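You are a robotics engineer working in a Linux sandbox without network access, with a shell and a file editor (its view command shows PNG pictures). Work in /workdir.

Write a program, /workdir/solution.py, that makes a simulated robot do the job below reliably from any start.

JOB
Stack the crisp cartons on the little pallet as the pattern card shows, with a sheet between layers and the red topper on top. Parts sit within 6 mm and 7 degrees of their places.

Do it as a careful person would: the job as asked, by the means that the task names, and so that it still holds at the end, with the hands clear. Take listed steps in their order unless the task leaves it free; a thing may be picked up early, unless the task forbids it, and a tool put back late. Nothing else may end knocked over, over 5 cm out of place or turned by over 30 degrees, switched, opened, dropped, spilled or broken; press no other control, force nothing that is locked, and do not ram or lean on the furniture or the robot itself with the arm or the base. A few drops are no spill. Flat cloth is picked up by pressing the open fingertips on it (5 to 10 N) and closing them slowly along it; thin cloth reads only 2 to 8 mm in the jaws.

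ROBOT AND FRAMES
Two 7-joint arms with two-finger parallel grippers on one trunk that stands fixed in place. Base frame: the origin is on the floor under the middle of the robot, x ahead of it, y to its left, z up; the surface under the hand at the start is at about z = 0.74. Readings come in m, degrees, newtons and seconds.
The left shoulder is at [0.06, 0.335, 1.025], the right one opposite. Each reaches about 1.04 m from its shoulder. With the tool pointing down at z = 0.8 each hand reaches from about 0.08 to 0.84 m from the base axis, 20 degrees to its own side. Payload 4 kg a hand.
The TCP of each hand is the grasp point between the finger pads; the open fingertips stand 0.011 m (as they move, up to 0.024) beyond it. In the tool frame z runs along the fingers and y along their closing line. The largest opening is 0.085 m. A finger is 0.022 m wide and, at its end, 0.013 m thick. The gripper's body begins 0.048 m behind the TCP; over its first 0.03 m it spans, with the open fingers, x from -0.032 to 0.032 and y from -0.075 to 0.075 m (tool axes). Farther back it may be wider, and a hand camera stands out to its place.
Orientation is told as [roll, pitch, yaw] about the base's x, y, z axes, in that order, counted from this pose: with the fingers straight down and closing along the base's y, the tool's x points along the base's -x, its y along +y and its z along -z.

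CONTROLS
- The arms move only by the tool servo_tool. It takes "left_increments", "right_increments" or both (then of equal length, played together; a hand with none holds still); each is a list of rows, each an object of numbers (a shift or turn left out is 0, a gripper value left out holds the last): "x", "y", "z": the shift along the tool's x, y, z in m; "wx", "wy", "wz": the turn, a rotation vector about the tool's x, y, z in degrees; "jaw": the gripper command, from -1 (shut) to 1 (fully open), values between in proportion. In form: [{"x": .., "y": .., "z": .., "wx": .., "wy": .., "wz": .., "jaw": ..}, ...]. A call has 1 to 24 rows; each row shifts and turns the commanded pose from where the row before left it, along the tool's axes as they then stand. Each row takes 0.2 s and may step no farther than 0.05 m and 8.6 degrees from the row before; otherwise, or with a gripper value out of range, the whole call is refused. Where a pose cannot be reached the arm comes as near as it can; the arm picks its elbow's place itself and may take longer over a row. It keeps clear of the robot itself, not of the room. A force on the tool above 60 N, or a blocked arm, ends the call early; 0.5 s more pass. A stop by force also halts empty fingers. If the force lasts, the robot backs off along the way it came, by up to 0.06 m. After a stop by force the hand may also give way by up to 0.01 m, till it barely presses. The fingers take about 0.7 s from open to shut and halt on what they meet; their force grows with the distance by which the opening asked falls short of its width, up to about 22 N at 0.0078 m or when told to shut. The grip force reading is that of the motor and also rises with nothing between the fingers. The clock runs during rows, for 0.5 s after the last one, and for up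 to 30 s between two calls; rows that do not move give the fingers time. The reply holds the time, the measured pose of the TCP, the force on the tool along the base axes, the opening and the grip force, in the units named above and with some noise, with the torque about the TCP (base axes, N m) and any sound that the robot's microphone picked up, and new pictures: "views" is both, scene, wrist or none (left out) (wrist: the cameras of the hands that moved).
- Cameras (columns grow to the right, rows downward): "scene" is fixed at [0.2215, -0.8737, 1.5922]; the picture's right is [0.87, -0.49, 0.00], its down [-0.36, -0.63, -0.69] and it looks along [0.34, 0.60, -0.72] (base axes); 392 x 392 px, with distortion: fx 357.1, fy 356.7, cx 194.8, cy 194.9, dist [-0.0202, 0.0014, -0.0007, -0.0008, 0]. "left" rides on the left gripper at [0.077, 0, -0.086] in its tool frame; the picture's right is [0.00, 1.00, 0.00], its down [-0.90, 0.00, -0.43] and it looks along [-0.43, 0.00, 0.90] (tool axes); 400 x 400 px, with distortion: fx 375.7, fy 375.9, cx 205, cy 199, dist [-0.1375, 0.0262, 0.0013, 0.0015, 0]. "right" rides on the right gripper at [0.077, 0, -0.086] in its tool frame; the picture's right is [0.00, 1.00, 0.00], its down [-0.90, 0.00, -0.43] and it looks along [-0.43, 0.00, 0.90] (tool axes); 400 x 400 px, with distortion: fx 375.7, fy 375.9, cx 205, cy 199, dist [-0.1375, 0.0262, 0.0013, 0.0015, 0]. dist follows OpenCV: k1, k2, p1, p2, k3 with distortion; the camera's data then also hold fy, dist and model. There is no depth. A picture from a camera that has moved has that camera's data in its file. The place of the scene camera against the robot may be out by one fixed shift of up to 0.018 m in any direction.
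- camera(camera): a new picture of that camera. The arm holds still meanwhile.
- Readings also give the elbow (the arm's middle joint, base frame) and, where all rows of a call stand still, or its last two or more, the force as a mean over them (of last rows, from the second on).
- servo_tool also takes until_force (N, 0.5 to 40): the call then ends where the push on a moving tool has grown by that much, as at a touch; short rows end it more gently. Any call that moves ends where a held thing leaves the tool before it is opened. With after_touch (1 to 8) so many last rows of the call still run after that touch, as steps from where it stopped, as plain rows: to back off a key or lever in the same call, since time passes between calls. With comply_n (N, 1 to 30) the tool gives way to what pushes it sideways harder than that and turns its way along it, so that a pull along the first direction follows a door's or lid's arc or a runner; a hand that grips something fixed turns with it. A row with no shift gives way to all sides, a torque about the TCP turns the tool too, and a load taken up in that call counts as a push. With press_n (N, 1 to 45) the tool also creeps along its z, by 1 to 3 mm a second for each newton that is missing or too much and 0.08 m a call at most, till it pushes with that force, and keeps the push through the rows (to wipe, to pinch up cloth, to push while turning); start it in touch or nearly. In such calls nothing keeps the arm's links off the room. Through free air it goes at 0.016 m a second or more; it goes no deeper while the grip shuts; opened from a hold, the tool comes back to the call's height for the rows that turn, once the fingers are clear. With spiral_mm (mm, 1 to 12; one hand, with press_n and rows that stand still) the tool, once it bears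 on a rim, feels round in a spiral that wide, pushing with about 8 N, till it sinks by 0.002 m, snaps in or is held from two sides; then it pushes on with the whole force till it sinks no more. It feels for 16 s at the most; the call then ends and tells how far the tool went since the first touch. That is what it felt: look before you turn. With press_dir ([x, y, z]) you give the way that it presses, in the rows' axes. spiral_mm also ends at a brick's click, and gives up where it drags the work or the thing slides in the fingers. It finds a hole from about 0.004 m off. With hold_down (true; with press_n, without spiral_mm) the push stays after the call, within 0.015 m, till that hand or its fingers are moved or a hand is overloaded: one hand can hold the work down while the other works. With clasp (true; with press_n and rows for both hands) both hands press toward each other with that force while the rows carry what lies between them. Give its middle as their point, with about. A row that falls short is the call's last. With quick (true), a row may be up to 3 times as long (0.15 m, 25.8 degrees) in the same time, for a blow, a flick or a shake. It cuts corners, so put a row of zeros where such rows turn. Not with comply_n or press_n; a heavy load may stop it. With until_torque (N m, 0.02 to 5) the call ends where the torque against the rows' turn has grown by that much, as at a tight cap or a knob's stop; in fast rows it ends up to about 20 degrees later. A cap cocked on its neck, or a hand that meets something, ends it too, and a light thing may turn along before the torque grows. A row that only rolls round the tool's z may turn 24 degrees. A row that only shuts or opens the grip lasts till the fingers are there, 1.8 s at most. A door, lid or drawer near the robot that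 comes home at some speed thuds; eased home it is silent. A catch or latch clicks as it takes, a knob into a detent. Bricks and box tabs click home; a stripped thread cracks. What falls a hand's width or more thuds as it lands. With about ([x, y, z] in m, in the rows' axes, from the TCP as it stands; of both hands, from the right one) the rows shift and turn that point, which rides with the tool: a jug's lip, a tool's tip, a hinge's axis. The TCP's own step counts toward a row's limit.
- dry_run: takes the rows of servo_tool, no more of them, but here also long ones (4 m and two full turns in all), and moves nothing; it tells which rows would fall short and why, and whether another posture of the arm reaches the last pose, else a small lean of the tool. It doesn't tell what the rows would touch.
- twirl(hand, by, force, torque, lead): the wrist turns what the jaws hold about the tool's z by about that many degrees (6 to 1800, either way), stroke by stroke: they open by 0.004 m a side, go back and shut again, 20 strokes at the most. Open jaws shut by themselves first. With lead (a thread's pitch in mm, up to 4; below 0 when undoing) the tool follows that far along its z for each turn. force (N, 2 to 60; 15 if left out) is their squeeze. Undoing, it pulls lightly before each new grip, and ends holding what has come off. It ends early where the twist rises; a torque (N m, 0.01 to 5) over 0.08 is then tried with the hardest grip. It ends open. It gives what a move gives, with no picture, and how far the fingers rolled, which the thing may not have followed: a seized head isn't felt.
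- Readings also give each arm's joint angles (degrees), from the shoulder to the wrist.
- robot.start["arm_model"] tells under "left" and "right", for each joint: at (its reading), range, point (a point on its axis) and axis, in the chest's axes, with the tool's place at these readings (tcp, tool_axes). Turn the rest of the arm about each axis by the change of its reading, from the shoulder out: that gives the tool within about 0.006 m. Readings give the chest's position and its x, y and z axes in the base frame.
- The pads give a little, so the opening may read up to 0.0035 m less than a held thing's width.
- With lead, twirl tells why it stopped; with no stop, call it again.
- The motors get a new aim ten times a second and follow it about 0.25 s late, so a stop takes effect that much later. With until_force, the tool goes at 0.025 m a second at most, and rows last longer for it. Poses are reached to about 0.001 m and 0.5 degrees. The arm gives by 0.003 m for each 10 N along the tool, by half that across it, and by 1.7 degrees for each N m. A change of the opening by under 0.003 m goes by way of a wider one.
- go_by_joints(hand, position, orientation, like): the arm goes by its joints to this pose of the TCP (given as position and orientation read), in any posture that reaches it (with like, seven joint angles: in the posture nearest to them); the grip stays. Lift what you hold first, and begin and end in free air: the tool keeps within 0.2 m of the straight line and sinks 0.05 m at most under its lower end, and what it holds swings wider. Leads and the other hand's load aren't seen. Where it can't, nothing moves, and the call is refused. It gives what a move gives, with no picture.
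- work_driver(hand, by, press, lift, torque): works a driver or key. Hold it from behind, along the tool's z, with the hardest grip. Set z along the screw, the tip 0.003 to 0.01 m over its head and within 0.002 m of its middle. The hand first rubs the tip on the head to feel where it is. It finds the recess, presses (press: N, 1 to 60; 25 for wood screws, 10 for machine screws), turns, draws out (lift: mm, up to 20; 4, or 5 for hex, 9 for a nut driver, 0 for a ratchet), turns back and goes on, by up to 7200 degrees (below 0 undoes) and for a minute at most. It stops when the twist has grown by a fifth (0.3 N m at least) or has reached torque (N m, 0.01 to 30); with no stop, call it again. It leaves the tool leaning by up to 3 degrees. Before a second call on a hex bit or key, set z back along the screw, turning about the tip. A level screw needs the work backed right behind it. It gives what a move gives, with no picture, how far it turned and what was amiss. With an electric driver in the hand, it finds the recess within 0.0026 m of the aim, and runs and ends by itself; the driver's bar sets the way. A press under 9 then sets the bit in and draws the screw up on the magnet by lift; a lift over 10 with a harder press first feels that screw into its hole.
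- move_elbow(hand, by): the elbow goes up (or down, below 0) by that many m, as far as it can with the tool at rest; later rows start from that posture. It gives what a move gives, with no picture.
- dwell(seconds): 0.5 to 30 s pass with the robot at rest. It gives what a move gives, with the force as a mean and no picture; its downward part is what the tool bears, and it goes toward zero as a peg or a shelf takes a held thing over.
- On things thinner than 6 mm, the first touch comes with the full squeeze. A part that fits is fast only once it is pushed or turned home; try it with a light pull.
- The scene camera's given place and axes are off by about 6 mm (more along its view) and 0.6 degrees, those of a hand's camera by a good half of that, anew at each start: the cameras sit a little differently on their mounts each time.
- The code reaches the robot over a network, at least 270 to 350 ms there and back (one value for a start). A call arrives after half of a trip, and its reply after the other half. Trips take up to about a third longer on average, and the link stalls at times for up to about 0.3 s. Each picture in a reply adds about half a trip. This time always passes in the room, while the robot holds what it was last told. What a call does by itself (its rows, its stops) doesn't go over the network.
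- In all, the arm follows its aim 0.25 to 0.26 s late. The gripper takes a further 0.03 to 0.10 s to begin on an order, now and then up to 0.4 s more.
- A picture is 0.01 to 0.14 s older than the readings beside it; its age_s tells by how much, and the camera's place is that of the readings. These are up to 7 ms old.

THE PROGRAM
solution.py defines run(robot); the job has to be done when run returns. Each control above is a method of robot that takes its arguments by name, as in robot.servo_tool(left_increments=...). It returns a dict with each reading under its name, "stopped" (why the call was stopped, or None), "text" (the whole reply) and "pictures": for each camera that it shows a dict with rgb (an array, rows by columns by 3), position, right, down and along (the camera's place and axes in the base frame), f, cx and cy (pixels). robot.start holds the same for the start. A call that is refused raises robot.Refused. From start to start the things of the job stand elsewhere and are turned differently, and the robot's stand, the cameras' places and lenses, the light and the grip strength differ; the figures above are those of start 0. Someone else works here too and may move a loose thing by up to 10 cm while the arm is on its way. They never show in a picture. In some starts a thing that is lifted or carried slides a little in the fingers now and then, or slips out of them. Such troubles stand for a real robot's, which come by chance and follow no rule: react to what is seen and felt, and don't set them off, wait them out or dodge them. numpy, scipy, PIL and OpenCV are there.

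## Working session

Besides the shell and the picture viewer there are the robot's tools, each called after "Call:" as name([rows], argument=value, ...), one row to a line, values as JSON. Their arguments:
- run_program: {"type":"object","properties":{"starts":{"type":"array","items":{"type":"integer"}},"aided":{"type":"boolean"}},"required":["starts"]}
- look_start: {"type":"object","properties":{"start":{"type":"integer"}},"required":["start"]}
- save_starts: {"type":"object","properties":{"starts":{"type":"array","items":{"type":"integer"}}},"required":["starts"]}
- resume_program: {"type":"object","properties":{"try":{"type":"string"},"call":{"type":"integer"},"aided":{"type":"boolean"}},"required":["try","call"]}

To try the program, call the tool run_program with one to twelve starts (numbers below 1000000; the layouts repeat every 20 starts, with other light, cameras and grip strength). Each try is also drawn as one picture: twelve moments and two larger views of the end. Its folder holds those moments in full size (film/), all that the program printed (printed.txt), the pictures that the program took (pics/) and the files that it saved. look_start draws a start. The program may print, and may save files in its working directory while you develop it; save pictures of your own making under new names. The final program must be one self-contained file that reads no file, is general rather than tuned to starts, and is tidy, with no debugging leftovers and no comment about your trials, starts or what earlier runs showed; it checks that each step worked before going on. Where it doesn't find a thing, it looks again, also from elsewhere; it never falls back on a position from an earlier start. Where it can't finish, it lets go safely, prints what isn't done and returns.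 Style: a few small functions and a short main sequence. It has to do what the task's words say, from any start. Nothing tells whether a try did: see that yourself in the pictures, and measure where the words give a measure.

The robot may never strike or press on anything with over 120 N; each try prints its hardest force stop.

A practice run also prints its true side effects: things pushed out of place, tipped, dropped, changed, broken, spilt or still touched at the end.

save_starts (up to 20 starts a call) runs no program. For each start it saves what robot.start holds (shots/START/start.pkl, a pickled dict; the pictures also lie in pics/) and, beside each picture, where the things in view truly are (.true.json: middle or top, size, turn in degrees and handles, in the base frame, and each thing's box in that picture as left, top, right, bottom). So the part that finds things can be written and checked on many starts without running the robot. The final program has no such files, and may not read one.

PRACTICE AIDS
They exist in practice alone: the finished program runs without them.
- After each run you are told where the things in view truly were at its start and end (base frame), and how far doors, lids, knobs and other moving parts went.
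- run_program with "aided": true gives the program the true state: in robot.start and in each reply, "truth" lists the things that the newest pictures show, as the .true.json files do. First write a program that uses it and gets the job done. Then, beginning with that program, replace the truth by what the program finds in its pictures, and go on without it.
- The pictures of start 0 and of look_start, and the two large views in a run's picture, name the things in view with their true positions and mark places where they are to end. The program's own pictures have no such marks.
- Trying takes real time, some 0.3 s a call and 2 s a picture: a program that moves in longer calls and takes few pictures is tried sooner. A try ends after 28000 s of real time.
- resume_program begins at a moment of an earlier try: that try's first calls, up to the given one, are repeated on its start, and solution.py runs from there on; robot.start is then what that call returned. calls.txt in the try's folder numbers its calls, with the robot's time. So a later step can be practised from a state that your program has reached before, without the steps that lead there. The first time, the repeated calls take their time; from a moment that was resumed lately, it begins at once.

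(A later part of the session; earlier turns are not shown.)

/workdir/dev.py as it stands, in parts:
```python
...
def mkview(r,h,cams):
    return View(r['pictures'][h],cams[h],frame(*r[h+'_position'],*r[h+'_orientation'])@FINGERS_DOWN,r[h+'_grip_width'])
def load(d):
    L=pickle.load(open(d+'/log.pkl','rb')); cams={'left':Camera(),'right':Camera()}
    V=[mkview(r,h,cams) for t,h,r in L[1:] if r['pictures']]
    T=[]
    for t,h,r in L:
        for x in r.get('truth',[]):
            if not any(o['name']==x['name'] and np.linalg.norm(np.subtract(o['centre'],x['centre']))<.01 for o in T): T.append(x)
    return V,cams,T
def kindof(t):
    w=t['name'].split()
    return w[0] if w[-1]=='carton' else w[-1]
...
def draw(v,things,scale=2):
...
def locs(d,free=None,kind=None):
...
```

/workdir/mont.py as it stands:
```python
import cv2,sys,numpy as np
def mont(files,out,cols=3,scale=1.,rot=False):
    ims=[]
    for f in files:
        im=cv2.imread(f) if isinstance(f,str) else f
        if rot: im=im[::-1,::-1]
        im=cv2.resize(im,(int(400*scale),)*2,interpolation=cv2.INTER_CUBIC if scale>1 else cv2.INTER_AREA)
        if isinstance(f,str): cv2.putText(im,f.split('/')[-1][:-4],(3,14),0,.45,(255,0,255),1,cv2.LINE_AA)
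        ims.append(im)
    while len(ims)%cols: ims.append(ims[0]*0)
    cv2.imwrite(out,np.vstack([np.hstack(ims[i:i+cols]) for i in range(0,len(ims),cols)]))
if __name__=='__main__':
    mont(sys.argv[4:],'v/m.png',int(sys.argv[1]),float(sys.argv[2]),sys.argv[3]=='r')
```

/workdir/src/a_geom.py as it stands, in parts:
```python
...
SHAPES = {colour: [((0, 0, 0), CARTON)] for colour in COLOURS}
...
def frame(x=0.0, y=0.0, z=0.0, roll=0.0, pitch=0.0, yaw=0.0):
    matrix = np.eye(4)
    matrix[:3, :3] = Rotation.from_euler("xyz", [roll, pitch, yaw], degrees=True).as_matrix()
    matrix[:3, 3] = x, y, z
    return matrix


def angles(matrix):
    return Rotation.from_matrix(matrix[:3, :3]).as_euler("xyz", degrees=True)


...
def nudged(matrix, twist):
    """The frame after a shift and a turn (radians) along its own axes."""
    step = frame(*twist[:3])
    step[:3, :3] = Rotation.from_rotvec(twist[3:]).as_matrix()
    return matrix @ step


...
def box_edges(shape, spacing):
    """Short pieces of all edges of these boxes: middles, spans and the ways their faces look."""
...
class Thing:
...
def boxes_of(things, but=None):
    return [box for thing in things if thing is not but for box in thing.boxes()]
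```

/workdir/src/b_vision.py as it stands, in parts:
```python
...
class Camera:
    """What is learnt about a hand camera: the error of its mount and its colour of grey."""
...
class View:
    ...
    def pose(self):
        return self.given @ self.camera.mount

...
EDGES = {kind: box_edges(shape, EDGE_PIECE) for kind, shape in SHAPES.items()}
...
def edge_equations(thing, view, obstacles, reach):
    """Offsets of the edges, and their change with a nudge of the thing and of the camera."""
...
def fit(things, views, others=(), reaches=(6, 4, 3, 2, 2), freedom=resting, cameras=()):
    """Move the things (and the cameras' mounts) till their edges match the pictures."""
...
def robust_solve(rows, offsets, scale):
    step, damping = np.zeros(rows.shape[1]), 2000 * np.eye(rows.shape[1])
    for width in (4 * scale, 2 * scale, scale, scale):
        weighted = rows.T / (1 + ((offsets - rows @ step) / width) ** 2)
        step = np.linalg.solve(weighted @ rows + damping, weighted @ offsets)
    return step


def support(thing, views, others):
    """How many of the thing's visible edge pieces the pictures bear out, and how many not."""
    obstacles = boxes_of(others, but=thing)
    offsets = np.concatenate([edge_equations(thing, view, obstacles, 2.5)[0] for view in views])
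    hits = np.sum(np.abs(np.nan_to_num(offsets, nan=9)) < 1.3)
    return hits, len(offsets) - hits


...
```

Call:
run_program(starts=[0,3,8], aided=true)

```text
start 0: the program ran to its end; ended at 478 s after 172 calls; force stops 0; side effects: dp salt is still touched; picture: runs/009_start0/film.png
truly, at the start (base frame, m): orange crisp carton middle [0.377, 0.033, 0.773], turned -95.0 degrees; orange crisp carton middle [0.486, -0.341, 0.773], turned -89.0 degrees; orange crisp carton middle [0.542, 0.16, 0.773], turned -88.0 degrees; orange crisp carton middle [0.683, 0.047, 0.773], turned -87.0 degrees; tier sheet middle [0.615, -0.18, 0.825], turned -90.0 degrees; green crisp carton middle [0.395, 0.206, 0.773], turned -101.0 degrees; green crisp carton middle [0.561, 0.021, 0.773], turned -85.0 degrees; green crisp carton middle [0.373, -0.51, 0.773], turned -92.0 degrees; green crisp carton middle [0.638, 0.196, 0.773], turned -89.0 degrees; tier sheet middle [0.675, -0.14, 0.825], turned -90.0 degrees; blue crisp carton middle [0.466, 0.03, 0.773], turned -110.0 degrees; blue crisp carton middle [0.391, -0.324, 0.773], turned 116.0 degrees; blue crisp carton middle [0.473, 0.17, 0.773], turned -90.0 degrees; blue crisp carton middle [0.474, -0.504, 0.773], turned -91.0 degrees; display topper middle [0.633, -0.383, 0.775], turned -15.0 degrees; display pallet middle [0.47, -0.16, 0.756], turned -90.0 degrees
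truly, at the end (base frame, m): orange crisp carton middle [0.525, -0.132, 0.805], turned -90.0 degrees; orange crisp carton middle [0.422, -0.598, 1.06], turned 30.0 degrees; orange crisp carton middle [0.542, 0.16, 0.773], turned -88.0 degrees; orange crisp carton middle [0.443, -0.103, 0.805], turned 180.0 degrees; tier sheet middle [0.615, -0.18, 0.825], turned -90.0 degrees; green crisp carton middle [0.395, 0.206, 0.773], turned -101.0 degrees; green crisp carton middle [0.561, 0.021, 0.773], turned -85.0 degrees; green crisp carton middle [0.373, -0.51, 0.773], turned -92.0 degrees; green crisp carton middle [0.638, 0.196, 0.773], turned -89.0 degrees; tier sheet middle [0.675, -0.14, 0.825], turned -90.0 degrees; blue crisp carton middle [0.466, 0.03, 0.773], turned -110.0 degrees; blue crisp carton middle [0.388, -0.325, 0.773], turned 114.0 degrees; blue crisp carton middle [0.473, 0.17, 0.773], turned -90.0 degrees; blue crisp carton middle [0.474, -0.504, 0.773], turned -91.0 degrees; display topper middle [0.633, -0.383, 0.775], turned -15.0 degrees
g 1.00 moved [-0.3 -0.1  0. ] [0.  0.  0.3] err [-0.1  0.   0.   0.4  0. ]
[53 171s] pick orange left cost 1.5 [684.   45.4 773. ] -> [ 442.5 -104.4  805. ] grip 0.0 [  0.   0. 180.] 0.074
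[57 185s]    locate orange resting 1.00 moved [-0.  -0.1  0. ] [ 0.   0.  -0.1] err [ 1.1 -1.6  0.  -0.4  0. ]
[65 196s]    held 0.0491 8.0
[67 202s]    follow orange 0.98 moved [ 0.9 -0.2 -0. ] [-0.   1.2  0. ] err [-0.6 -0.9  0.4 -0.2  0. ]
[71 211s]    follow orange 0.98 moved [ 0.3 -0.1  0.4] [-0.  -0.2  0. ] err [-0.6 -1.2 -0.1 -0.1  1. ]
[77 220s]    locate orange resting 0.97 moved [0.5 0.9 0. ] [ 0.   0.  -0.5] err [-0.  -0.5  0.  -0.4  0. ]
[77 220s] pick orange right cost 1.5 [ 486.3 -340.8  773. ] -> [ 415.2 -186.7  805. ] grip 0.0 [0. 0. 0.] 0.066
[81 233s]    locate orange resting 1.00 moved [ 0.6 -0.2  0. ] [0.  0.  0.1] err [0.5 0.8 0.  0.3 0. ]
[87 243s]    held 0.0492 8.4
[90 251s]    follow orange 0.67 moved [-15.5   0.2  -9. ] [ 0.  20.4 -0. ] err [-0.2 13.4 -8.4 -0.8  0. ]
Looking again: the orange part has slid far in the fingers
[119 331s] update: missing {} o483,-339,772/91 o542,159,773/91 o443,-102,805/0 g561,19,773/94 g372,-509,772/87 g638,195,773/91 b473,-503,773/89 b473,169,773/89 b388,-324,773/114 o524,-132,805/90 g395,205,772/79 b466,28,772/70 s615,-179,825/90 s675,-139,825/90 t632,-382,740/165 
[119 331s] pick orange right cost 1.1 [ 483.3 -340.   772.8] -> [ 415.2 -186.7  805. ] grip 0.0 [0. 0. 0.] 0.066
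[122 344s]    locate orange resting 1.00 moved [ 0.4 -0.3  0. ] [-0.   0.   0.1] err [ 0.6  1.5 -0.2  0.4  0. ]
[128 353s]    held 0.0494 8.2
[131 362s]    follow orange 0.64 moved [-17.7   0.6  -7.3] [-0.  21.2 -0. ] err [ 0.7 15.9 -7.   1.1  0. ]
Looking again: the orange part has slid far in the fingers
[160 441s] update: missing {} o484,-338,772/91 o542,159,773/91 o443,-102,805/0 g561,19,773/94 g372,-509,772/87 g638,195,773/91 b473,-503,773/89 b473,169,773/89 b388,-324,773/114 o524,-132,805/90 g395,205,772/79 b466,28,772/70 s614,-179,825/90 s675,-139,825/89 t632,-382,740/165 
[160 441s] pick orange right cost 1.1 [ 484.5 -338.   772.4] -> [ 415.2 -186.7  805. ] grip 0.0 [0. 0. 0.] 0.066
[163 454s]    locate orange resting 1.00 moved [ 0.8 -0.1 -0. ] [0.  0.  0.2] err [-0.4  1.8 -0.6 -0.4  0. ]
[168 463s]    held 0.0492 8.7
[171 471s]    follow orange 0.62 moved [-17.6   0.7  -7.3] [-0.  21.3  0. ] err [ 0.8 15.7 -8.3  0.2  1. ]
Looking again: the orange part has slid far in the fingers
Not done: development cap
[172 477s] end, real 586

start 3: the program ran to its end; ended at 1086 s after 464 calls; force stops 0; side effects: none; picture: runs/009_start3/film.png
truly, at the start (base frame, m): orange crisp carton middle [0.326, -0.032, 0.773], turned -56.0 degrees; orange crisp carton middle [0.416, -0.4, 0.773], turned -82.0 degrees; orange crisp carton middle [0.496, 0.183, 0.773], turned -92.0 degrees; orange crisp carton middle [0.62, -0.018, 0.773], turned -83.0 degrees; tier sheet middle [0.565, -0.23, 0.825], turned -90.0 degrees; green crisp carton middle [0.343, 0.103, 0.773], turned -104.0 degrees; green crisp carton middle [0.511, 0.024, 0.773], turned -77.0 degrees; green crisp carton middle [0.347, -0.543, 0.773], turned -95.0 degrees; green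 crisp carton middle [0.611, 0.161, 0.773], turned -110.0 degrees; tier sheet middle [0.625, -0.19, 0.825], turned -90.0 degrees; blue crisp carton middle [0.427, -0.013, 0.773], turned -83.0 degrees; blue crisp carton middle [0.325, -0.386, 0.773], turned -86.0 degrees; blue crisp carton middle [0.425, 0.124, 0.773], turned -93.0 degrees; blue crisp carton middle [0.426, -0.579, 0.773], turned -84.0 degrees; display topper middle [0.563, -0.489, 0.775], turned -91.0 degrees; display pallet middle [0.42, -0.21, 0.756], turned -90.0 degrees
truly, at the end (base frame, m): orange crisp carton middle [0.448, -0.264, 0.805], turned 180.0 degrees; orange crisp carton middle [0.395, -0.154, 0.805], turned 1.0 degrees; orange crisp carton middle [0.363, -0.237, 0.805], turned -91.0 degrees; orange crisp carton middle [0.475, -0.181, 0.805], turned -90.0 degrees; tier sheet middle [0.419, -0.21, 0.839], turned -180.0 degrees; green crisp carton middle [0.474, -0.236, 0.874], turned -91.0 degrees; green crisp carton middle [0.449, -0.154, 0.874], turned 180.0 degrees; green crisp carton middle [0.365, -0.183, 0.874], turned -91.0 degrees; tier sheet middle [0.417, -0.211, 0.908], turned 180.0 degrees; blue crisp carton middle [0.394, -0.154, 0.943], turned 179.0 degrees; blue crisp carton middle [0.449, -0.264, 0.943], turned -1.0 degrees; blue crisp carton middle [0.475, -0.181, 0.943], turned -89.0 degrees; blue crisp carton middle [0.365, -0.235, 0.943], turned 89.0 degrees; display topper middle [0.563, -0.489, 0.775], turned -91.0 degrees; blue taster pack middle [0.42, 0.83, 0.756], turned 1.0 degrees
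[ 0.  -0.9 -0. ] err [ 0.4 -1.5 -0.5  1.3  0. ]
[363 834s]    follow blue 0.97 moved [-0.  -0.1  0.2] [-0.   0.2 -0. ] err [ 0.4 -1.7 -0.8  1.4  1. ]
[370 845s]    locate blue resting 0.94 moved [-2.6 -0.4  0. ] [ 0.   0.  -1.3] err [-0.7  0.9  0.  -0.3  0. ]
[370 845s] pick blue right cost 1.8 [ 323.8 -385.1  773. ] -> [ 447.  -264.1  943. ] grip 0.014 [0. 0. 0.] 0.074
[372 852s]    locate blue resting 0.89 moved [ 0.  -0.2  0. ] [ 0.   0.  -0.2] err [-1.   0.9  0.  -0.1  0. ]
Looking again: the fingers landed on something at the blue part
[405 929s] update: missing {} b474,-180,943/90 b393,-153,943/0 b364,-233,943/-91 t561,-489,740/89 b377,-407,773/95 
[405 929s] pick blue right cost 1.3 [ 377.  -407.9  773. ] -> [ 447.  -264.1  943. ] grip 0.014 [0. 0. 0.] 0.074
[408 946s]    locate blue resting 1.00 moved [-0.6 -0.1  0. ] [ 0.   0.  -0.1] err [-0.8  0.5  0.  -0.1  0. ]
[415 957s]    held 0.0492 10.0
[417 962s]    follow blue 0.96 moved [ 0.4 -0.9 -2.1] [ 0.  -2.5  0. ] err [-1.4 -0.  -1.   0.5  2. ]
[423 974s]    follow blue 0.97 moved [-0.1 -0.1  0.6] [-0.  -0.1  0. ] err [-1.4 -0.2 -1.   1.1  0. ]
[429 984s]    locate blue resting 1.00 moved [-1.2 -0.1  0. ] [ 0.   0.  -1.1] err [-0.8  0.1  0.  -0.2  0. ]
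[433 997s]    locate blue resting 0.96 moved [-0.2 -0.1  0. ] [ 0.   0.  -0.1] err [-0.3  0.6  0.  -0.3  0. ]
[433 997s]    locate blue resting 0.98 moved [-0.2 -0.3  0. ] [0. 0. 0.] err [-0.3  0.2  0.   0.1  0. ]
[433 997s]    locate blue resting 0.93 moved [-0.4 -0.1  0. ] [ 0.   0.  -0.2] err [-1.1  1.6  0.  -0.4  0. ]
[433 997s]    locate blue resting 0.96 moved [ 0.6 -0.6  0. ] [0.  0.  0.1] err [-1.4  0.7  0.  -0.1  0. ]
[433 997s] LEVEL done blue [array([-0.3,  0.6,  0. , -0.3,  0. ]), array([-0.3,  0.2,  0. ,  0.1,  0. ]), array([-1.1,  1.6,  0. , -0.4,  0. ]), array([-1.4,  0.7,  0. , -0.1,  0. ])] real 1197
[433 997s] pick topper right cost 0.0 [ 561.7 -489.1  740. ] -> [ 419.6 -209.2  976. ] grip 0.0 [0. 0. 0.] 0.05
[435 1003s]    locate topper resting 0.45 moved [ 0.1 -0.3  0. ] [ 0.  0. -0.] err [-1.1  0.   0.5  0.2  0. ]
Looking again: the topper part isn't where it was
[460 1069s] update: missing {} t561,-488,740/89 
[460 1069s] pick topper right cost 0.0 [ 561.8 -488.9  740. ] -> [ 419.6 -209.2  976. ] grip 0.0 [0. 0. 0.] 0.05
[463 1081s]    locate topper resting 0.43 moved [-0.3 -0.2  0. ] [0. 0. 0.] err [-1.1 -0.1  0.5  0.2  0. ]
Looking again: the topper part isn't where it was
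Not done: development cap
[464 1086s] end, real 1277

start 8: the program ran to its end; ended at 610 s after 230 calls; force stops 0; side effects: none; picture: runs/009_start8/film.png
truly, at the start (base frame, m): orange crisp carton middle [0.292, 0.025, 0.773], turned -86.0 degrees; orange crisp carton middle [0.367, -0.341, 0.773], turned -84.0 degrees; orange crisp carton middle [0.456, 0.168, 0.773], turned -98.0 degrees; orange crisp carton middle [0.543, 0.018, 0.773], turned -88.0 degrees; tier sheet middle [0.515, -0.18, 0.825], turned -90.0 degrees; green crisp carton middle [0.272, 0.211, 0.773], turned -98.0 degrees; green crisp carton middle [0.459, 0.033, 0.773], turned 98.0 degrees; green crisp carton middle [0.271, -0.472, 0.773], turned -87.0 degrees; green crisp carton middle [0.556, 0.19, 0.773], turned -107.0 degrees; tier sheet middle [0.575, -0.14, 0.825], turned -90.0 degrees; blue crisp carton middle [0.369, 0.044, 0.773], turned -95.0 degrees; blue crisp carton middle [0.271, -0.326, 0.773], turned -98.0 degrees; blue crisp carton middle [0.367, 0.197, 0.773], turned -74.0 degrees; blue crisp carton middle [0.361, -0.501, 0.773], turned -95.0 degrees; display topper middle [0.518, -0.429, 0.775], turned -88.0 degrees; display pallet middle [0.37, -0.16, 0.756], turned -90.0 degrees
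truly, at the end (base frame, m): orange crisp carton middle [0.291, 0.023, 0.773], turned -86.0 degrees; orange crisp carton middle [0.366, -0.215, 0.805], turned -71.0 degrees; orange crisp carton middle [0.298, -0.26, 0.804], turned 69.0 degrees; orange crisp carton middle [0.475, -0.135, 0.798], turned -90.0 degrees; tier sheet middle [0.517, -0.18, 0.825], turned -90.0 degrees; green crisp carton middle [0.272, 0.211, 0.773], turned -98.0 degrees; green crisp carton middle [0.459, 0.033, 0.773], turned 98.0 degrees; green crisp carton middle [0.271, -0.472, 0.773], turned -87.0 degrees; green crisp carton middle [0.556, 0.19, 0.773], turned -107.0 degrees; tier sheet middle [0.575, -0.14, 0.825], turned -90.0 degrees; blue crisp carton middle [0.375, 0.044, 0.773], turned -95.0 degrees; blue crisp carton middle [0.25, -0.357, 0.773], turned -98.0 degrees; blue crisp carton middle [0.367, 0.197, 0.773], turned -74.0 degrees; blue crisp carton middle [0.361, -0.501, 0.773], turned -95.0 degrees; display topper middle [0.518, -0.429, 0.775], turned -88.0 degrees
ed [0.4 0.2 0. ] [0. 0. 0.] err [ 0.1 -1.4  0.   0.5  0. ]
[68 196s]    held 0.0493 8.0
[70 201s]    follow orange 0.86 moved [ 3.2  0.9 -1.9] [ 0.  -0.7 -0. ] err [-2.  -0.6 -2.2  0.1  0. ]
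[76 212s]    follow orange 0.86 moved [-0.3 -0.   0.3] [ 0.  -0.3 -0. ] err [-1.6 -1.1 -1.6  0.1  1. ]
[85 224s]    locate orange resting 1.00 moved [-1.9  0.6  0. ] [ 0.   0.  -0.1] err [ 0.5 -0.8  0.   0.1  0. ]
[85 224s] pick orange left cost 0.8 [456.4 167.6 773. ] -> [ 315.5 -188.6  805. ] grip 0.0 [  0.   0. 180.] 0.066
[88 236s]    locate orange resting 1.00 moved [-0.   0.3  0. ] [ 0.   0.  -0.1] err [ 0.2 -0.3 -0.   0.1  0. ]
[96 247s]    held 0.0492 7.6
[99 255s]    follow orange 0.99 moved [-0.8 -0.8 -0.7] [ 0.  -0.4 -0. ] err [-0.4  1.3 -0.2  0.1  0. ]
[105 266s]    follow orange 0.99 moved [0.1 0.  0.5] [ 0.  -0.3 -0. ] err [-1.2  0.8  0.   0.1  0. ]
[112 277s]    locate orange resting 1.00 moved [ 1.1 -0.   0. ] [0.  0.  0.7] err [-0.5  0.3  0.  -0.1  0. ]
[112 277s] pick orange left cost 2.3 [291.4  24.6 773. ] -> [ 397.9 -215.7  805. ] grip 0.014 [0. 0. 0.] 0.066
[114 282s]    locate orange resting 1.00 moved [1.3 0.1 0. ] [ 0.   0.  -0.1] err [-0.9  0.9  0.  -0.3  0. ]
[122 293s]    held 0.0491 7.6
[124 298s]    follow orange 0.76 moved [ 1.  -1.1 -1.2] [ 0.  -0.5  0. ] err [-2.3  0.4 -1.6  0.2  0. ]
[129 308s]    follow orange 0.74 moved [-0.   0.3 -0.3] [-0.  -0.1  0. ] err [-2.1  0.3 -1.   0.1  0. ]
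Looking again: the orange part has slid far in the fingers
[159 391s] update: missing {} o425,-133,805/89 o315,-191,805/-89 o293,21,771/94 g555,190,773/73 g458,32,773/97 g272,211,772/81 b366,197,773/105 b361,-502,772/85 b374,43,772/85 o344,-106,805/179 g270,-473,773/92 b270,-327,772/81 s575,-139,825/90 s515,-181,825/90 t518,-430,740/92 
[159 391s] pick orange left cost 1.6 [293.5  21.9 771.9] -> [ 397.9 -215.7  805. ] grip 0.014 [0. 0. 0.] 0.066
[161 403s]    locate orange resting 1.00 moved [ 1.  -0.1 -0. ] [ 0.  0. -0.] err [-0.4  0.9 -1.1  0.   0. ]
[166 411s]    held 0.049 7.3
[168 416s]    follow orange 0.96 moved [  6.9  -1.  -19.9] [  0.  -22.9   0. ] err [-1.5  0.2 -1.8  0.1 22. ]
Looking again: the orange part landed on something
[203 503s] update: missing {'orange': 2} o290,22,770/94 g555,190,773/73 g458,32,773/97 g272,211,772/82 b366,197,773/105 b361,-502,772/85 b374,43,772/85 g270,-473,773/92 b251,-349,772/81 s575,-139,825/90 s519,-181,825/90 t518,-430,740/92 o271,-262,773/68 
Not done: development cap: {'orange': 2}
[230 610s] end, real 766
```

```bash
cd /workdir; cat >> dev.py <<'E'
def follows(d):
    L=pickle.load(open(d+'/log.pkl','rb')); out=[]; then=None; prev=None
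    for n,name,k,r in L:
        if r and r.get('pictures'):
            h=list(r['pictures'])[0]; w=r[h+'_grip_width']
            if w<.052 and (prev is None or prev>.052): then=r
            prev=w; now=r
        if name=='follow':
            c=Camera(); c.mount=k['mount']; c.greys=[k['grey']]*8
            V=[mkview(x,h,{h:c}) for x in (then,now)]; V[0].reply=then; V[1].reply=now
            out.append((n,k,*V))
    return out
def calls(d,a,b):
    for n,name,k,r in pickle.load(open(d+'/log.pkl','rb')):
        if r and a<=n<=b:
            h='left' if 'left_increments' in k else 'right'
            print(n,h[0],len(k.get(h+'_increments',[])),{x:y for x,y in k.items() if 'incr' not in x},r[h+'_position'],r[h+'_orientation'],r[h+'_grip_width'],r[h+'_gripper_force'],r[h+'_force'],(r['stopped'] or '')[:60],r.get('heard',''))
E
python3 - <<'E'
from dev import *
ims=[]
for d,ns in (('runs/009_start0',(90,)),('runs/009_start8',(70,124,168))):
    for n,k,a,b in follows(d):
        if n in ns: ims+=[draw(a,[Thing(k['kind'],k['then'])]),draw(b,[Thing(k['kind'],k['after'])])]
mont(ims[0::2]+ims[1::2],'v/m.png',4,1)
calls('runs/009_start8',162,180)
E
```

```text
162 l 2 {} [0.2909, 0.0343, 0.8622] [-0.1, -0.2, 93.6] 0.0663 0.1 [-0.5, 0.1, -0.3]  
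163 l 1 {} [0.2929, 0.0367, 0.8372] [-0.4, 0.0, 94.1] 0.0663 0.0 [0.3, 2.1, -0.1]  
164 l 2 {'until_force': 4} [0.2935, 0.0373, 0.7958] [-0.5, 0.0, 94.1] 0.0663 0.0 [-0.1, -0.9, -0.1]  
165 l 2 {} [0.2933, 0.0373, 0.7964] [-0.1, 0.2, 94.1] 0.049 8.0 [0.2, -0.2, 0.2]  
166 l 2 {'views': 'wrist'} [0.2933, 0.0373, 0.7963] [-0.1, 0.2, 94.1] 0.049 7.3 [-0.4, 1.0, 0.4]  
167 l 14 {} [0.3842, -0.2154, 0.9194] [-0.1, 0.1, -179.8] 0.049 9.3 [0.3, -0.1, -0.5]  
168 l 2 {'views': 'wrist'} [0.3843, -0.2151, 0.9196] [0.0, 0.1, -179.9] 0.049 8.7 [-0.5, 0.1, 0.2]  
169 l 3 {} [0.3736, -0.215, 0.9146] [0.1, 23.4, -179.5] 0.049 9.3 [-0.2, -0.2, -1.2]  
170 l 1 {} [0.3727, -0.2162, 0.9137] [0.4, 22.9, -179.7] 0.049 8.8 [-0.8, -0.3, -1.0]  
171 l 1 {} [0.3723, -0.2164, 0.9125] [-0.1, 23.1, -179.9] 0.049 9.3 [0.4, -0.3, -1.1]  
172 l 1 {} [0.3729, -0.2155, 0.914] [-0.1, 23.1, -179.9] 0.049 9.8 [0.7, -0.6, 0.3]  
173 l 2 {'until_force': 3} [0.3733, -0.2162, 0.9066] [0.2, 23.2, -179.8] 0.049 8.8 [-0.1, -0.3, 1.2] stopped in row 1 (left hand): the force on the tool changed  
174 l 12 {} [0.2879, 0.0473, 0.91] [-0.2, 23.2, 94.0] 0.049 9.4 [-0.9, -0.3, 0.2]  
175 l 4 {'until_force': 3} [0.2893, 0.0473, 0.8083] [-0.1, 23.1, 94.2] 0.049 8.9 [-0.4, -0.5, -0.1] stopped in row 4 (left hand): the force on the tool changed  
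176 l 2 {} [0.2893, 0.0474, 0.8084] [-0.1, 23.1, 94.2] 0.0854 0.0 [-1.1, 0.0, -0.1]  
177 l 2 {} [0.2874, 0.0462, 0.8778] [-0.3, 23.0, 94.2] 0.0854 0.0 [-0.5, -0.3, -0.4]  
178 l 23 {} [0.4263, 0.5998, 1.0803] [0.3, 0.3, 149.7] 0.0854 0.1 [0.1, -0.7, 0.3]  
179 r 18 {} [0.5534, -0.1527, 1.1002] [0.0, -0.5, -90.2] 0.0852 0.0 [0.5, -0.2, 1.2]  
180 r 2 {'views': 'wrist'} [0.5535, -0.1534, 1.1005] [0.0, -0.4, -90.3] 0.0852 0.0 [-0.6, -0.3, 0.6]  
```

View /workdir/v/m.png

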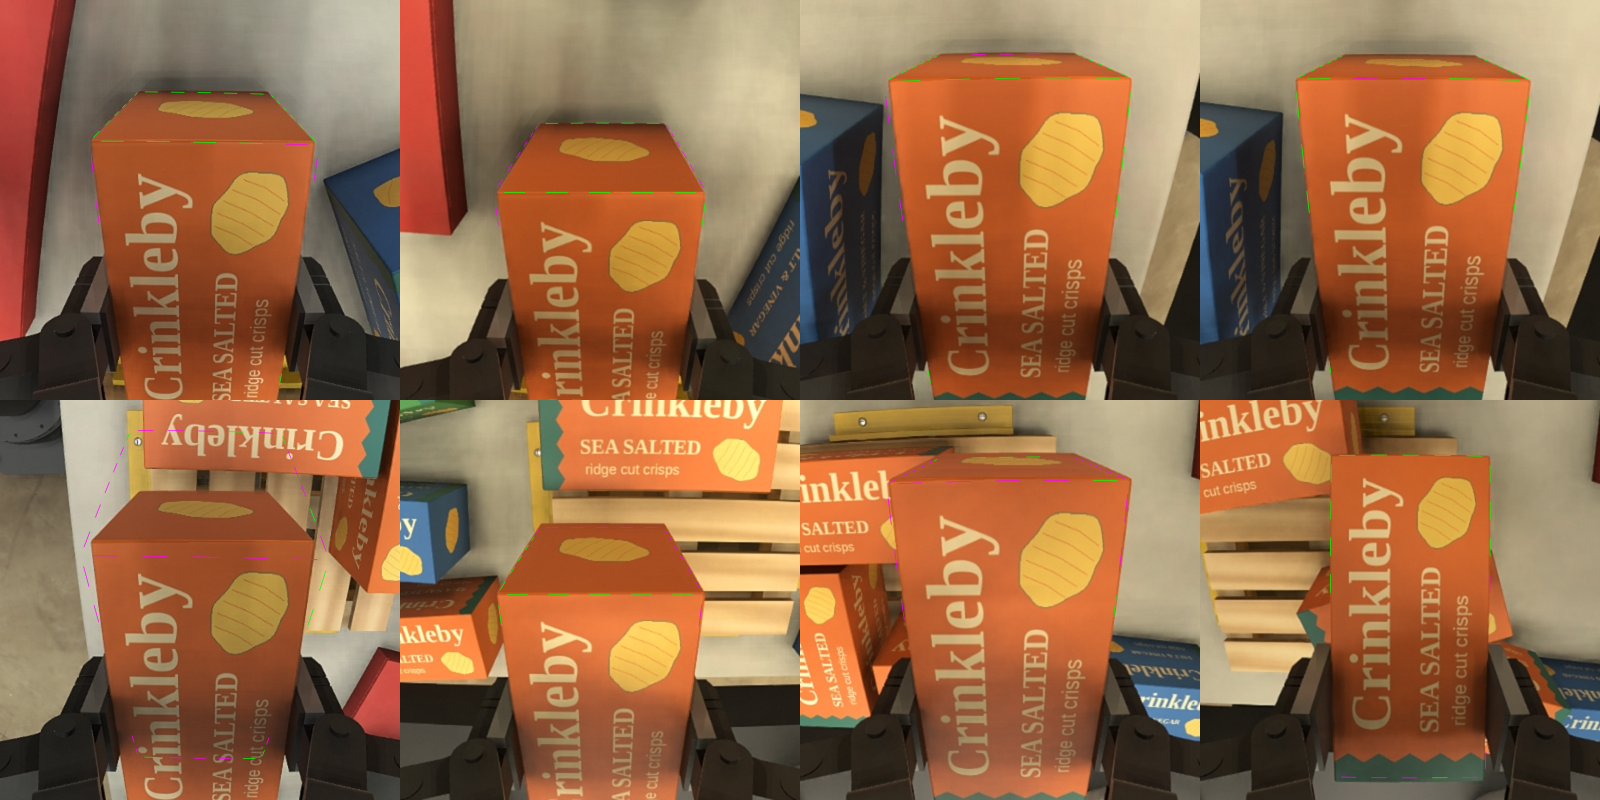

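```bash
cd /workdir; grep -n -i "sheet\|joints\|!!" runs/009_start3/printed.txt | cut -c1-200; grep -h "joints\|!!" runs/009_start[08]/printed.txt | cut -c1-200; python3 - <<'E'
from dev import *
ims=[]
for n,k,V in locs('runs/009_start3',kind='topper')[:1]+locs('runs/009_start3',kind='sheet')[:3]:
    for v in V: ims.append(draw(v,[Thing(k['kind'],k['after'])]))
mont(ims,'v/m.png',3,1.3)
E
```

```text
33:[130 338s] pick sheet right cost 0.0 [ 564.4 -229.4  825. ] -> [ 419.6 -209.2  839.5] grip 0.0 [ 90.   0. 180.] 0.03
34:[132 345s]    locate sheet resting 1.00 moved [-0.1  0.   0.3] [ 0. -0. -0.] err [-0.3  0.5  0.  -0.1 90. ]
36:[152 385s]    locate sheet resting 0.94 moved [-0.9  2.5  0. ] [0.  0.  0.3] err [-0.3  0.3  0.5  0.2  0. ]
37:[165 412s]    locate sheet resting 0.93 moved [-0.4 21.7  0. ] [ 0.   0.  -0.2] err [-0.9  1.1  0.5  0.   0. ]
38:[169 427s]    locate sheet resting 0.91 moved [0.6 0.1 0. ] [0.  0.  0.2] err [-0.3  1.2  0.5  0.2  0. ]
39:[169 427s] LEVEL done sheet [array([-0.3,  1.2,  0.5,  0.2,  0. ])] real 529
69:[264 625s] pick sheet right cost 0.0 [ 624.5 -188.7  825. ] -> [ 419.6 -209.2  908.5] grip 0.0 [ 90.   0. 180.] 0.03
70:[266 632s]    locate sheet resting 1.00 moved [-0.3  0.   0.4] [0.  0.1 0. ] err [-0.1  0.9  0.  -0.1 90. ]
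72:[286 672s]    locate sheet resting 1.00 moved [-3.   0.3  0. ] [ 0.   0.  -0.3] err [-0.4  0.1  0.5 -0.4  0. ]
73:[297 698s]    locate sheet resting 0.99 moved [-0.1 23.6  0. ] [0.  0.  0.1] err [-0.3  0.7  0.5 -0.2  0. ]
74:[301 712s]    locate sheet resting 0.98 moved [0.1 0.2 0. ] [0.  0.  0.1] err [-0.2  0.9  0.5 -0.2  0. ]
75:[301 712s] LEVEL done sheet [array([-0.2,  0.9,  0.5, -0.2,  0. ])] real 888
```

View /workdir/v/m.png

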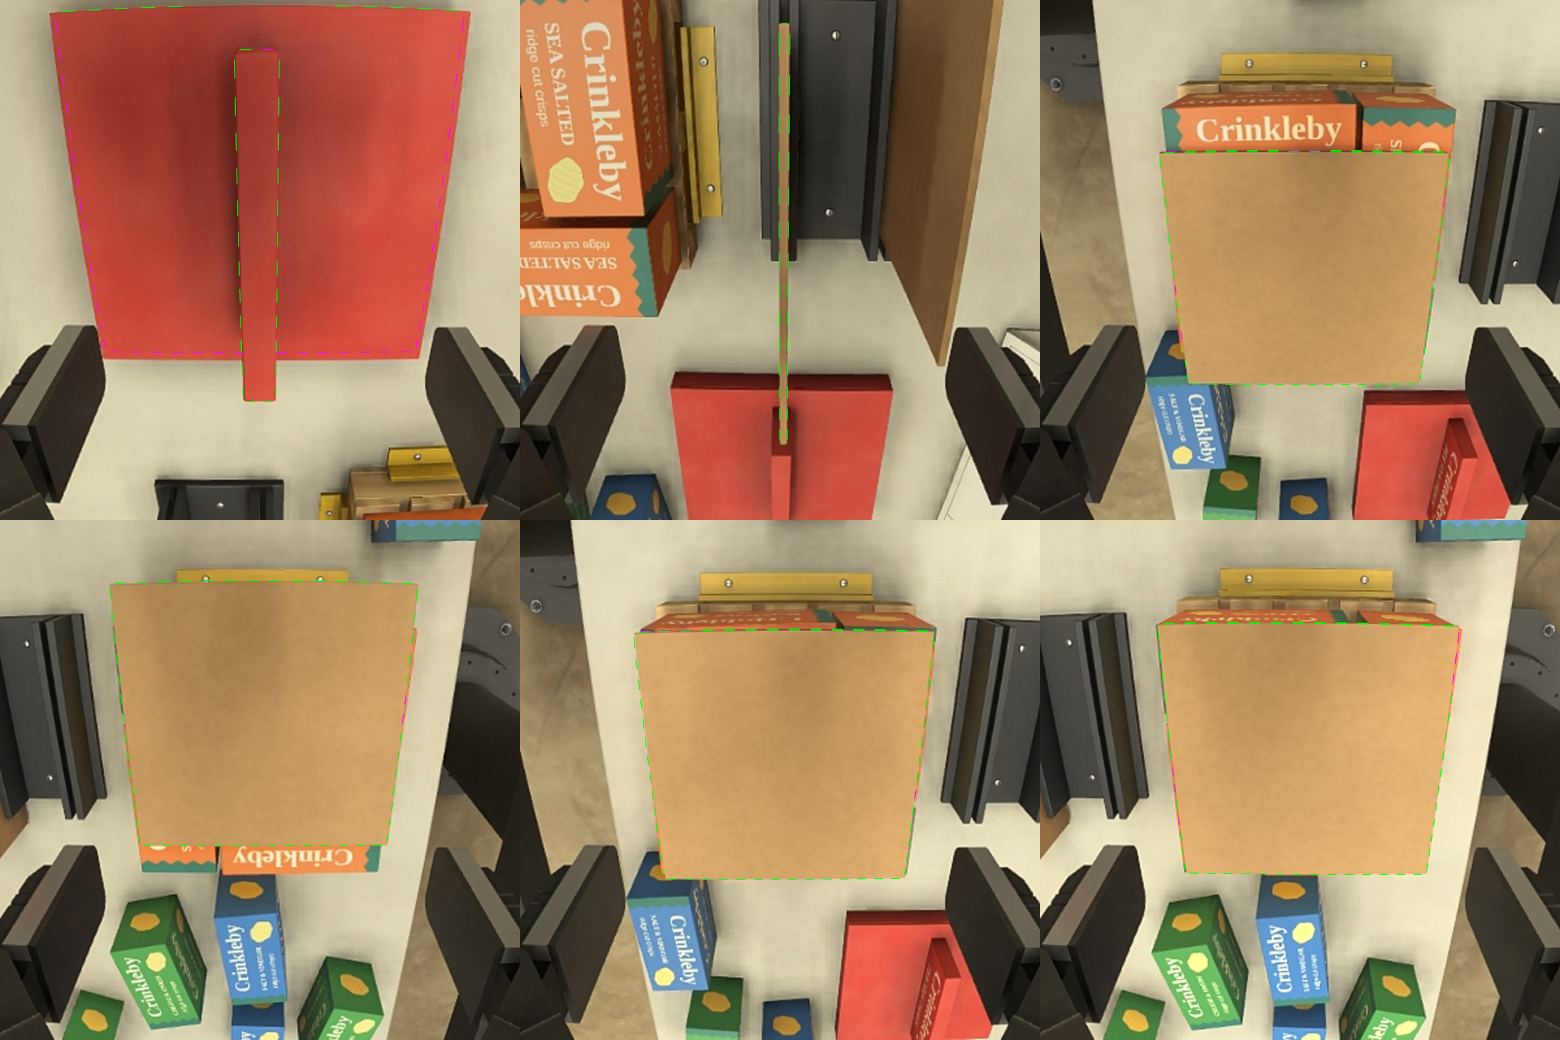

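```bash
cd /workdir; cat > t8.py <<'E'
from dev import *
import dev
np.set_printoptions(precision=2,suppress=True,linewidth=200)
for n,k,V in locs('runs/009_start3',kind='topper')[:1]:
  for ph in (.017,.019,.020,.021,.022,.023):
    sh=[((0,0,ph/2),(.172,.172,ph)),((0,0,(.071+ph)/2),(.14,.014,.071-ph))]
    SHAPES['topper']=sh; EDGES['topper']=box_edges(sh,.012)
    th=Thing('topper',k['after']); fit([th],V); o=edge_equations(th,V[0],[],2.5)[0]
    print(ph,support(th,V,[]),np.nanmean(np.abs(o)))
# focal check
for d in ('runs/009_start3','runs/009_start8','runs/009_start0'):
    L=pickle.load(open(d+'/log.pkl','rb'))
    for side in ('right','left'):
      R=[r for n,name,k,r in L if r and r.get('pictures') and side in r['pictures'] and n<130]
      for fs in (.99,.995,1,1.005,1.01):
        c=Camera(); data=[]
        for r in R:
            r=dict(r); p=dict(r['pictures'][side]); p['f']*=fs; p['fy']*=fs; r['pictures']={side:p}
            v=mkview(r,side,{side:c})
            T=[Thing(kindof(t),frame(*t['centre'],yaw=t['yaw'])) for t in r['truth'] if 'carton' in t['name'] and t['tilt']==0]
            data.append((v,T))
        for reach in (7,5,4,3,2,2,2):
            A=[];B=[];Z=[]
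            for v,T in data:
                for t in T:
                    o,_,bc=edge_equations(t,v,boxes_of(T,but=t),reach); ok=np.isfinite(o); A.append(bc[ok]); B.append(o[ok]); Z.append(np.full(ok.sum(),np.linalg.norm(v.pose[:3,3]-t.place)))
            A=np.vstack(A);B=np.concatenate(B);Z=np.concatenate(Z)
            c.mount=nudged(c.mount,robust_solve(A,B,reach/4))
        print(d[-1],side,fs,c.mount[:3,3]*1e3,angles(c.mount),[np.mean(np.minimum(np.abs(B[m]),1)).round(3) for m in (Z<.14,(Z>.14)&(Z<.3),Z>.3)])
E
python3 t8.py
```

```text
0.017 (np.int64(29), np.int64(51)) 1.065741265084975
0.019 (np.int64(79), np.int64(3)) 0.7709840094092896
0.02 (np.int64(78), np.int64(2)) 0.4087848557132564
0.021 (np.int64(75), np.int64(2)) 0.480444618107924
0.022 (np.int64(62), np.int64(13)) 0.8596233214068794
0.023 (np.int64(39), np.int64(33)) 1.1340040110451048
3 right 0.99 [-0.5   2.93 -1.2 ] [-0.02  0.48 -0.3 ] [np.float64(0.701), np.float64(0.657), np.float64(0.606)]
3 right 0.995 [-0.09  3.05 -2.89] [-0.01  0.41 -0.28] [np.float64(0.713), np.float64(0.599), np.float64(0.591)]
3 right 1 [ 0.15  2.88 -4.49] [-0.05  0.36 -0.27] [np.float64(0.685), np.float64(0.582), np.float64(0.578)]
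3 right 1.005 [ 0.27  2.72 -5.8 ] [-0.09  0.33 -0.27] [np.float64(0.618), np.float64(0.575), np.float64(0.565)]
3 right 1.01 [ 0.34  2.69 -7.08] [-0.11  0.31 -0.27] [np.float64(0.545), np.float64(0.583), np.float64(0.568)]
3 left 0.99 [ 2.26 -4.13  6.47] [-0.4  -0.2   0.36] [np.float64(0.69), np.float64(0.673), np.float64(0.554)]
3 left 0.995 [ 2.57 -4.08  4.47] [-0.39 -0.23  0.34] [np.float64(0.692), np.float64(0.644), np.float64(0.542)]
3 left 1 [ 2.54 -4.03  2.71] [-0.39 -0.22  0.34] [np.float64(0.678), np.float64(0.568), np.float64(0.53)]
3 left 1.005 [ 2.59 -3.92  1.16] [-0.37 -0.23  0.33] [np.float64(0.557), np.float64(0.53), np.float64(0.526)]
3 left 1.01 [ 2.64 -3.66 -0.44] [-0.34 -0.23  0.32] [np.float64(0.527), np.float64(0.541), np.float64(0.538)]
8 right 0.99 [ 1.25  1.73 -4.05] [ 1.07 -0.01 -0.03] [np.float64(0.648), np.float64(0.69), np.float64(0.609)]
8 right 0.995 [ 1.19  1.71 -5.76] [ 1.07 -0.02 -0.05] [np.float64(0.636), np.float64(0.652), np.float64(0.606)]
8 right 1 [ 1.21  2.62 -7.34] [ 1.17 -0.03 -0.03] [np.float64(0.631), np.float64(0.676), np.float64(0.631)]
8 right 1.005 [ 1.32  3.39 -9.2 ] [ 1.26 -0.04 -0.02] [np.float64(0.39), np.float64(0.72), np.float64(0.654)]
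8 right 1.01 [ 0.38  1.79 -9.8 ] [ 0.49  0.17 -0.29] [np.float64(0.655), np.float64(0.661), np.float64(0.693)]
8 left 0.99 [-1.57 -0.94 -0.55] [-0.37  0.09 -0.19] [np.float64(0.646), np.float64(0.591), np.float64(0.446)]
8 left 0.995 [-1.38 -0.79 -2.25] [-0.34  0.06 -0.2 ] [np.float64(0.729), np.float64(0.542), np.float64(0.414)]
8 left 1 [-1.27 -0.52 -3.84] [-0.3   0.04 -0.2 ] [np.float64(0.71), np.float64(0.557), np.float64(0.396)]
8 left 1.005 [-1.26 -0.37 -5.58] [-0.28  0.04 -0.21] [np.float64(0.674), np.float64(0.619), np.float64(0.395)]
8 left 1.01 [-1.31 -0.25 -7.36] [-0.26  0.05 -0.21] [np.float64(0.555), np.float64(0.678), np.float64(0.412)]
0 right 0.99 [0.93 2.   2.66] [ 0.33  0.41 -0.19] [np.float64(0.601), np.float64(0.697), np.float64(0.486)]
0 right 0.995 [0.42 2.14 0.4 ] [ 0.34  0.47 -0.17] [np.float64(0.685), np.float64(0.621), np.float64(0.462)]
0 right 1 [ 0.05  1.97 -1.59] [ 0.3   0.51 -0.14] [np.float64(0.713), np.float64(0.619), np.float64(0.446)]
0 right 1.005 [-0.12  2.02 -3.59] [ 0.3   0.53 -0.13] [np.float64(0.61), np.float64(0.687), np.float64(0.443)]
0 right 1.01 [-0.16  0.95 -5.48] [ 0.16  0.53 -0.13] [np.float64(0.674), np.float64(0.678), np.float64(0.447)]
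0 left 0.99 [1.9  4.59 5.61] [ 0.11  0.17 -0.23] [np.float64(0.724), np.float64(0.722), np.float64(0.535)]
0 left 0.995 [1.57 4.69 3.48] [ 0.12  0.22 -0.22] [np.float64(0.64), np.float64(0.662), np.float64(0.525)]
0 left 1 [1.35 4.81 1.44] [ 0.12  0.25 -0.22] [np.float64(0.549), np.float64(0.582), np.float64(0.519)]
0 left 1.005 [ 1.48  5.13 -0.57] [ 0.15  0.23 -0.23] [np.float64(0.594), np.float64(0.558), np.float64(0.517)]
0 left 1.01 [ 1.65  5.35 -2.55] [ 0.18  0.21 -0.24] [np.float64(0.662), np.float64(0.614), np.float64(0.517)]
```

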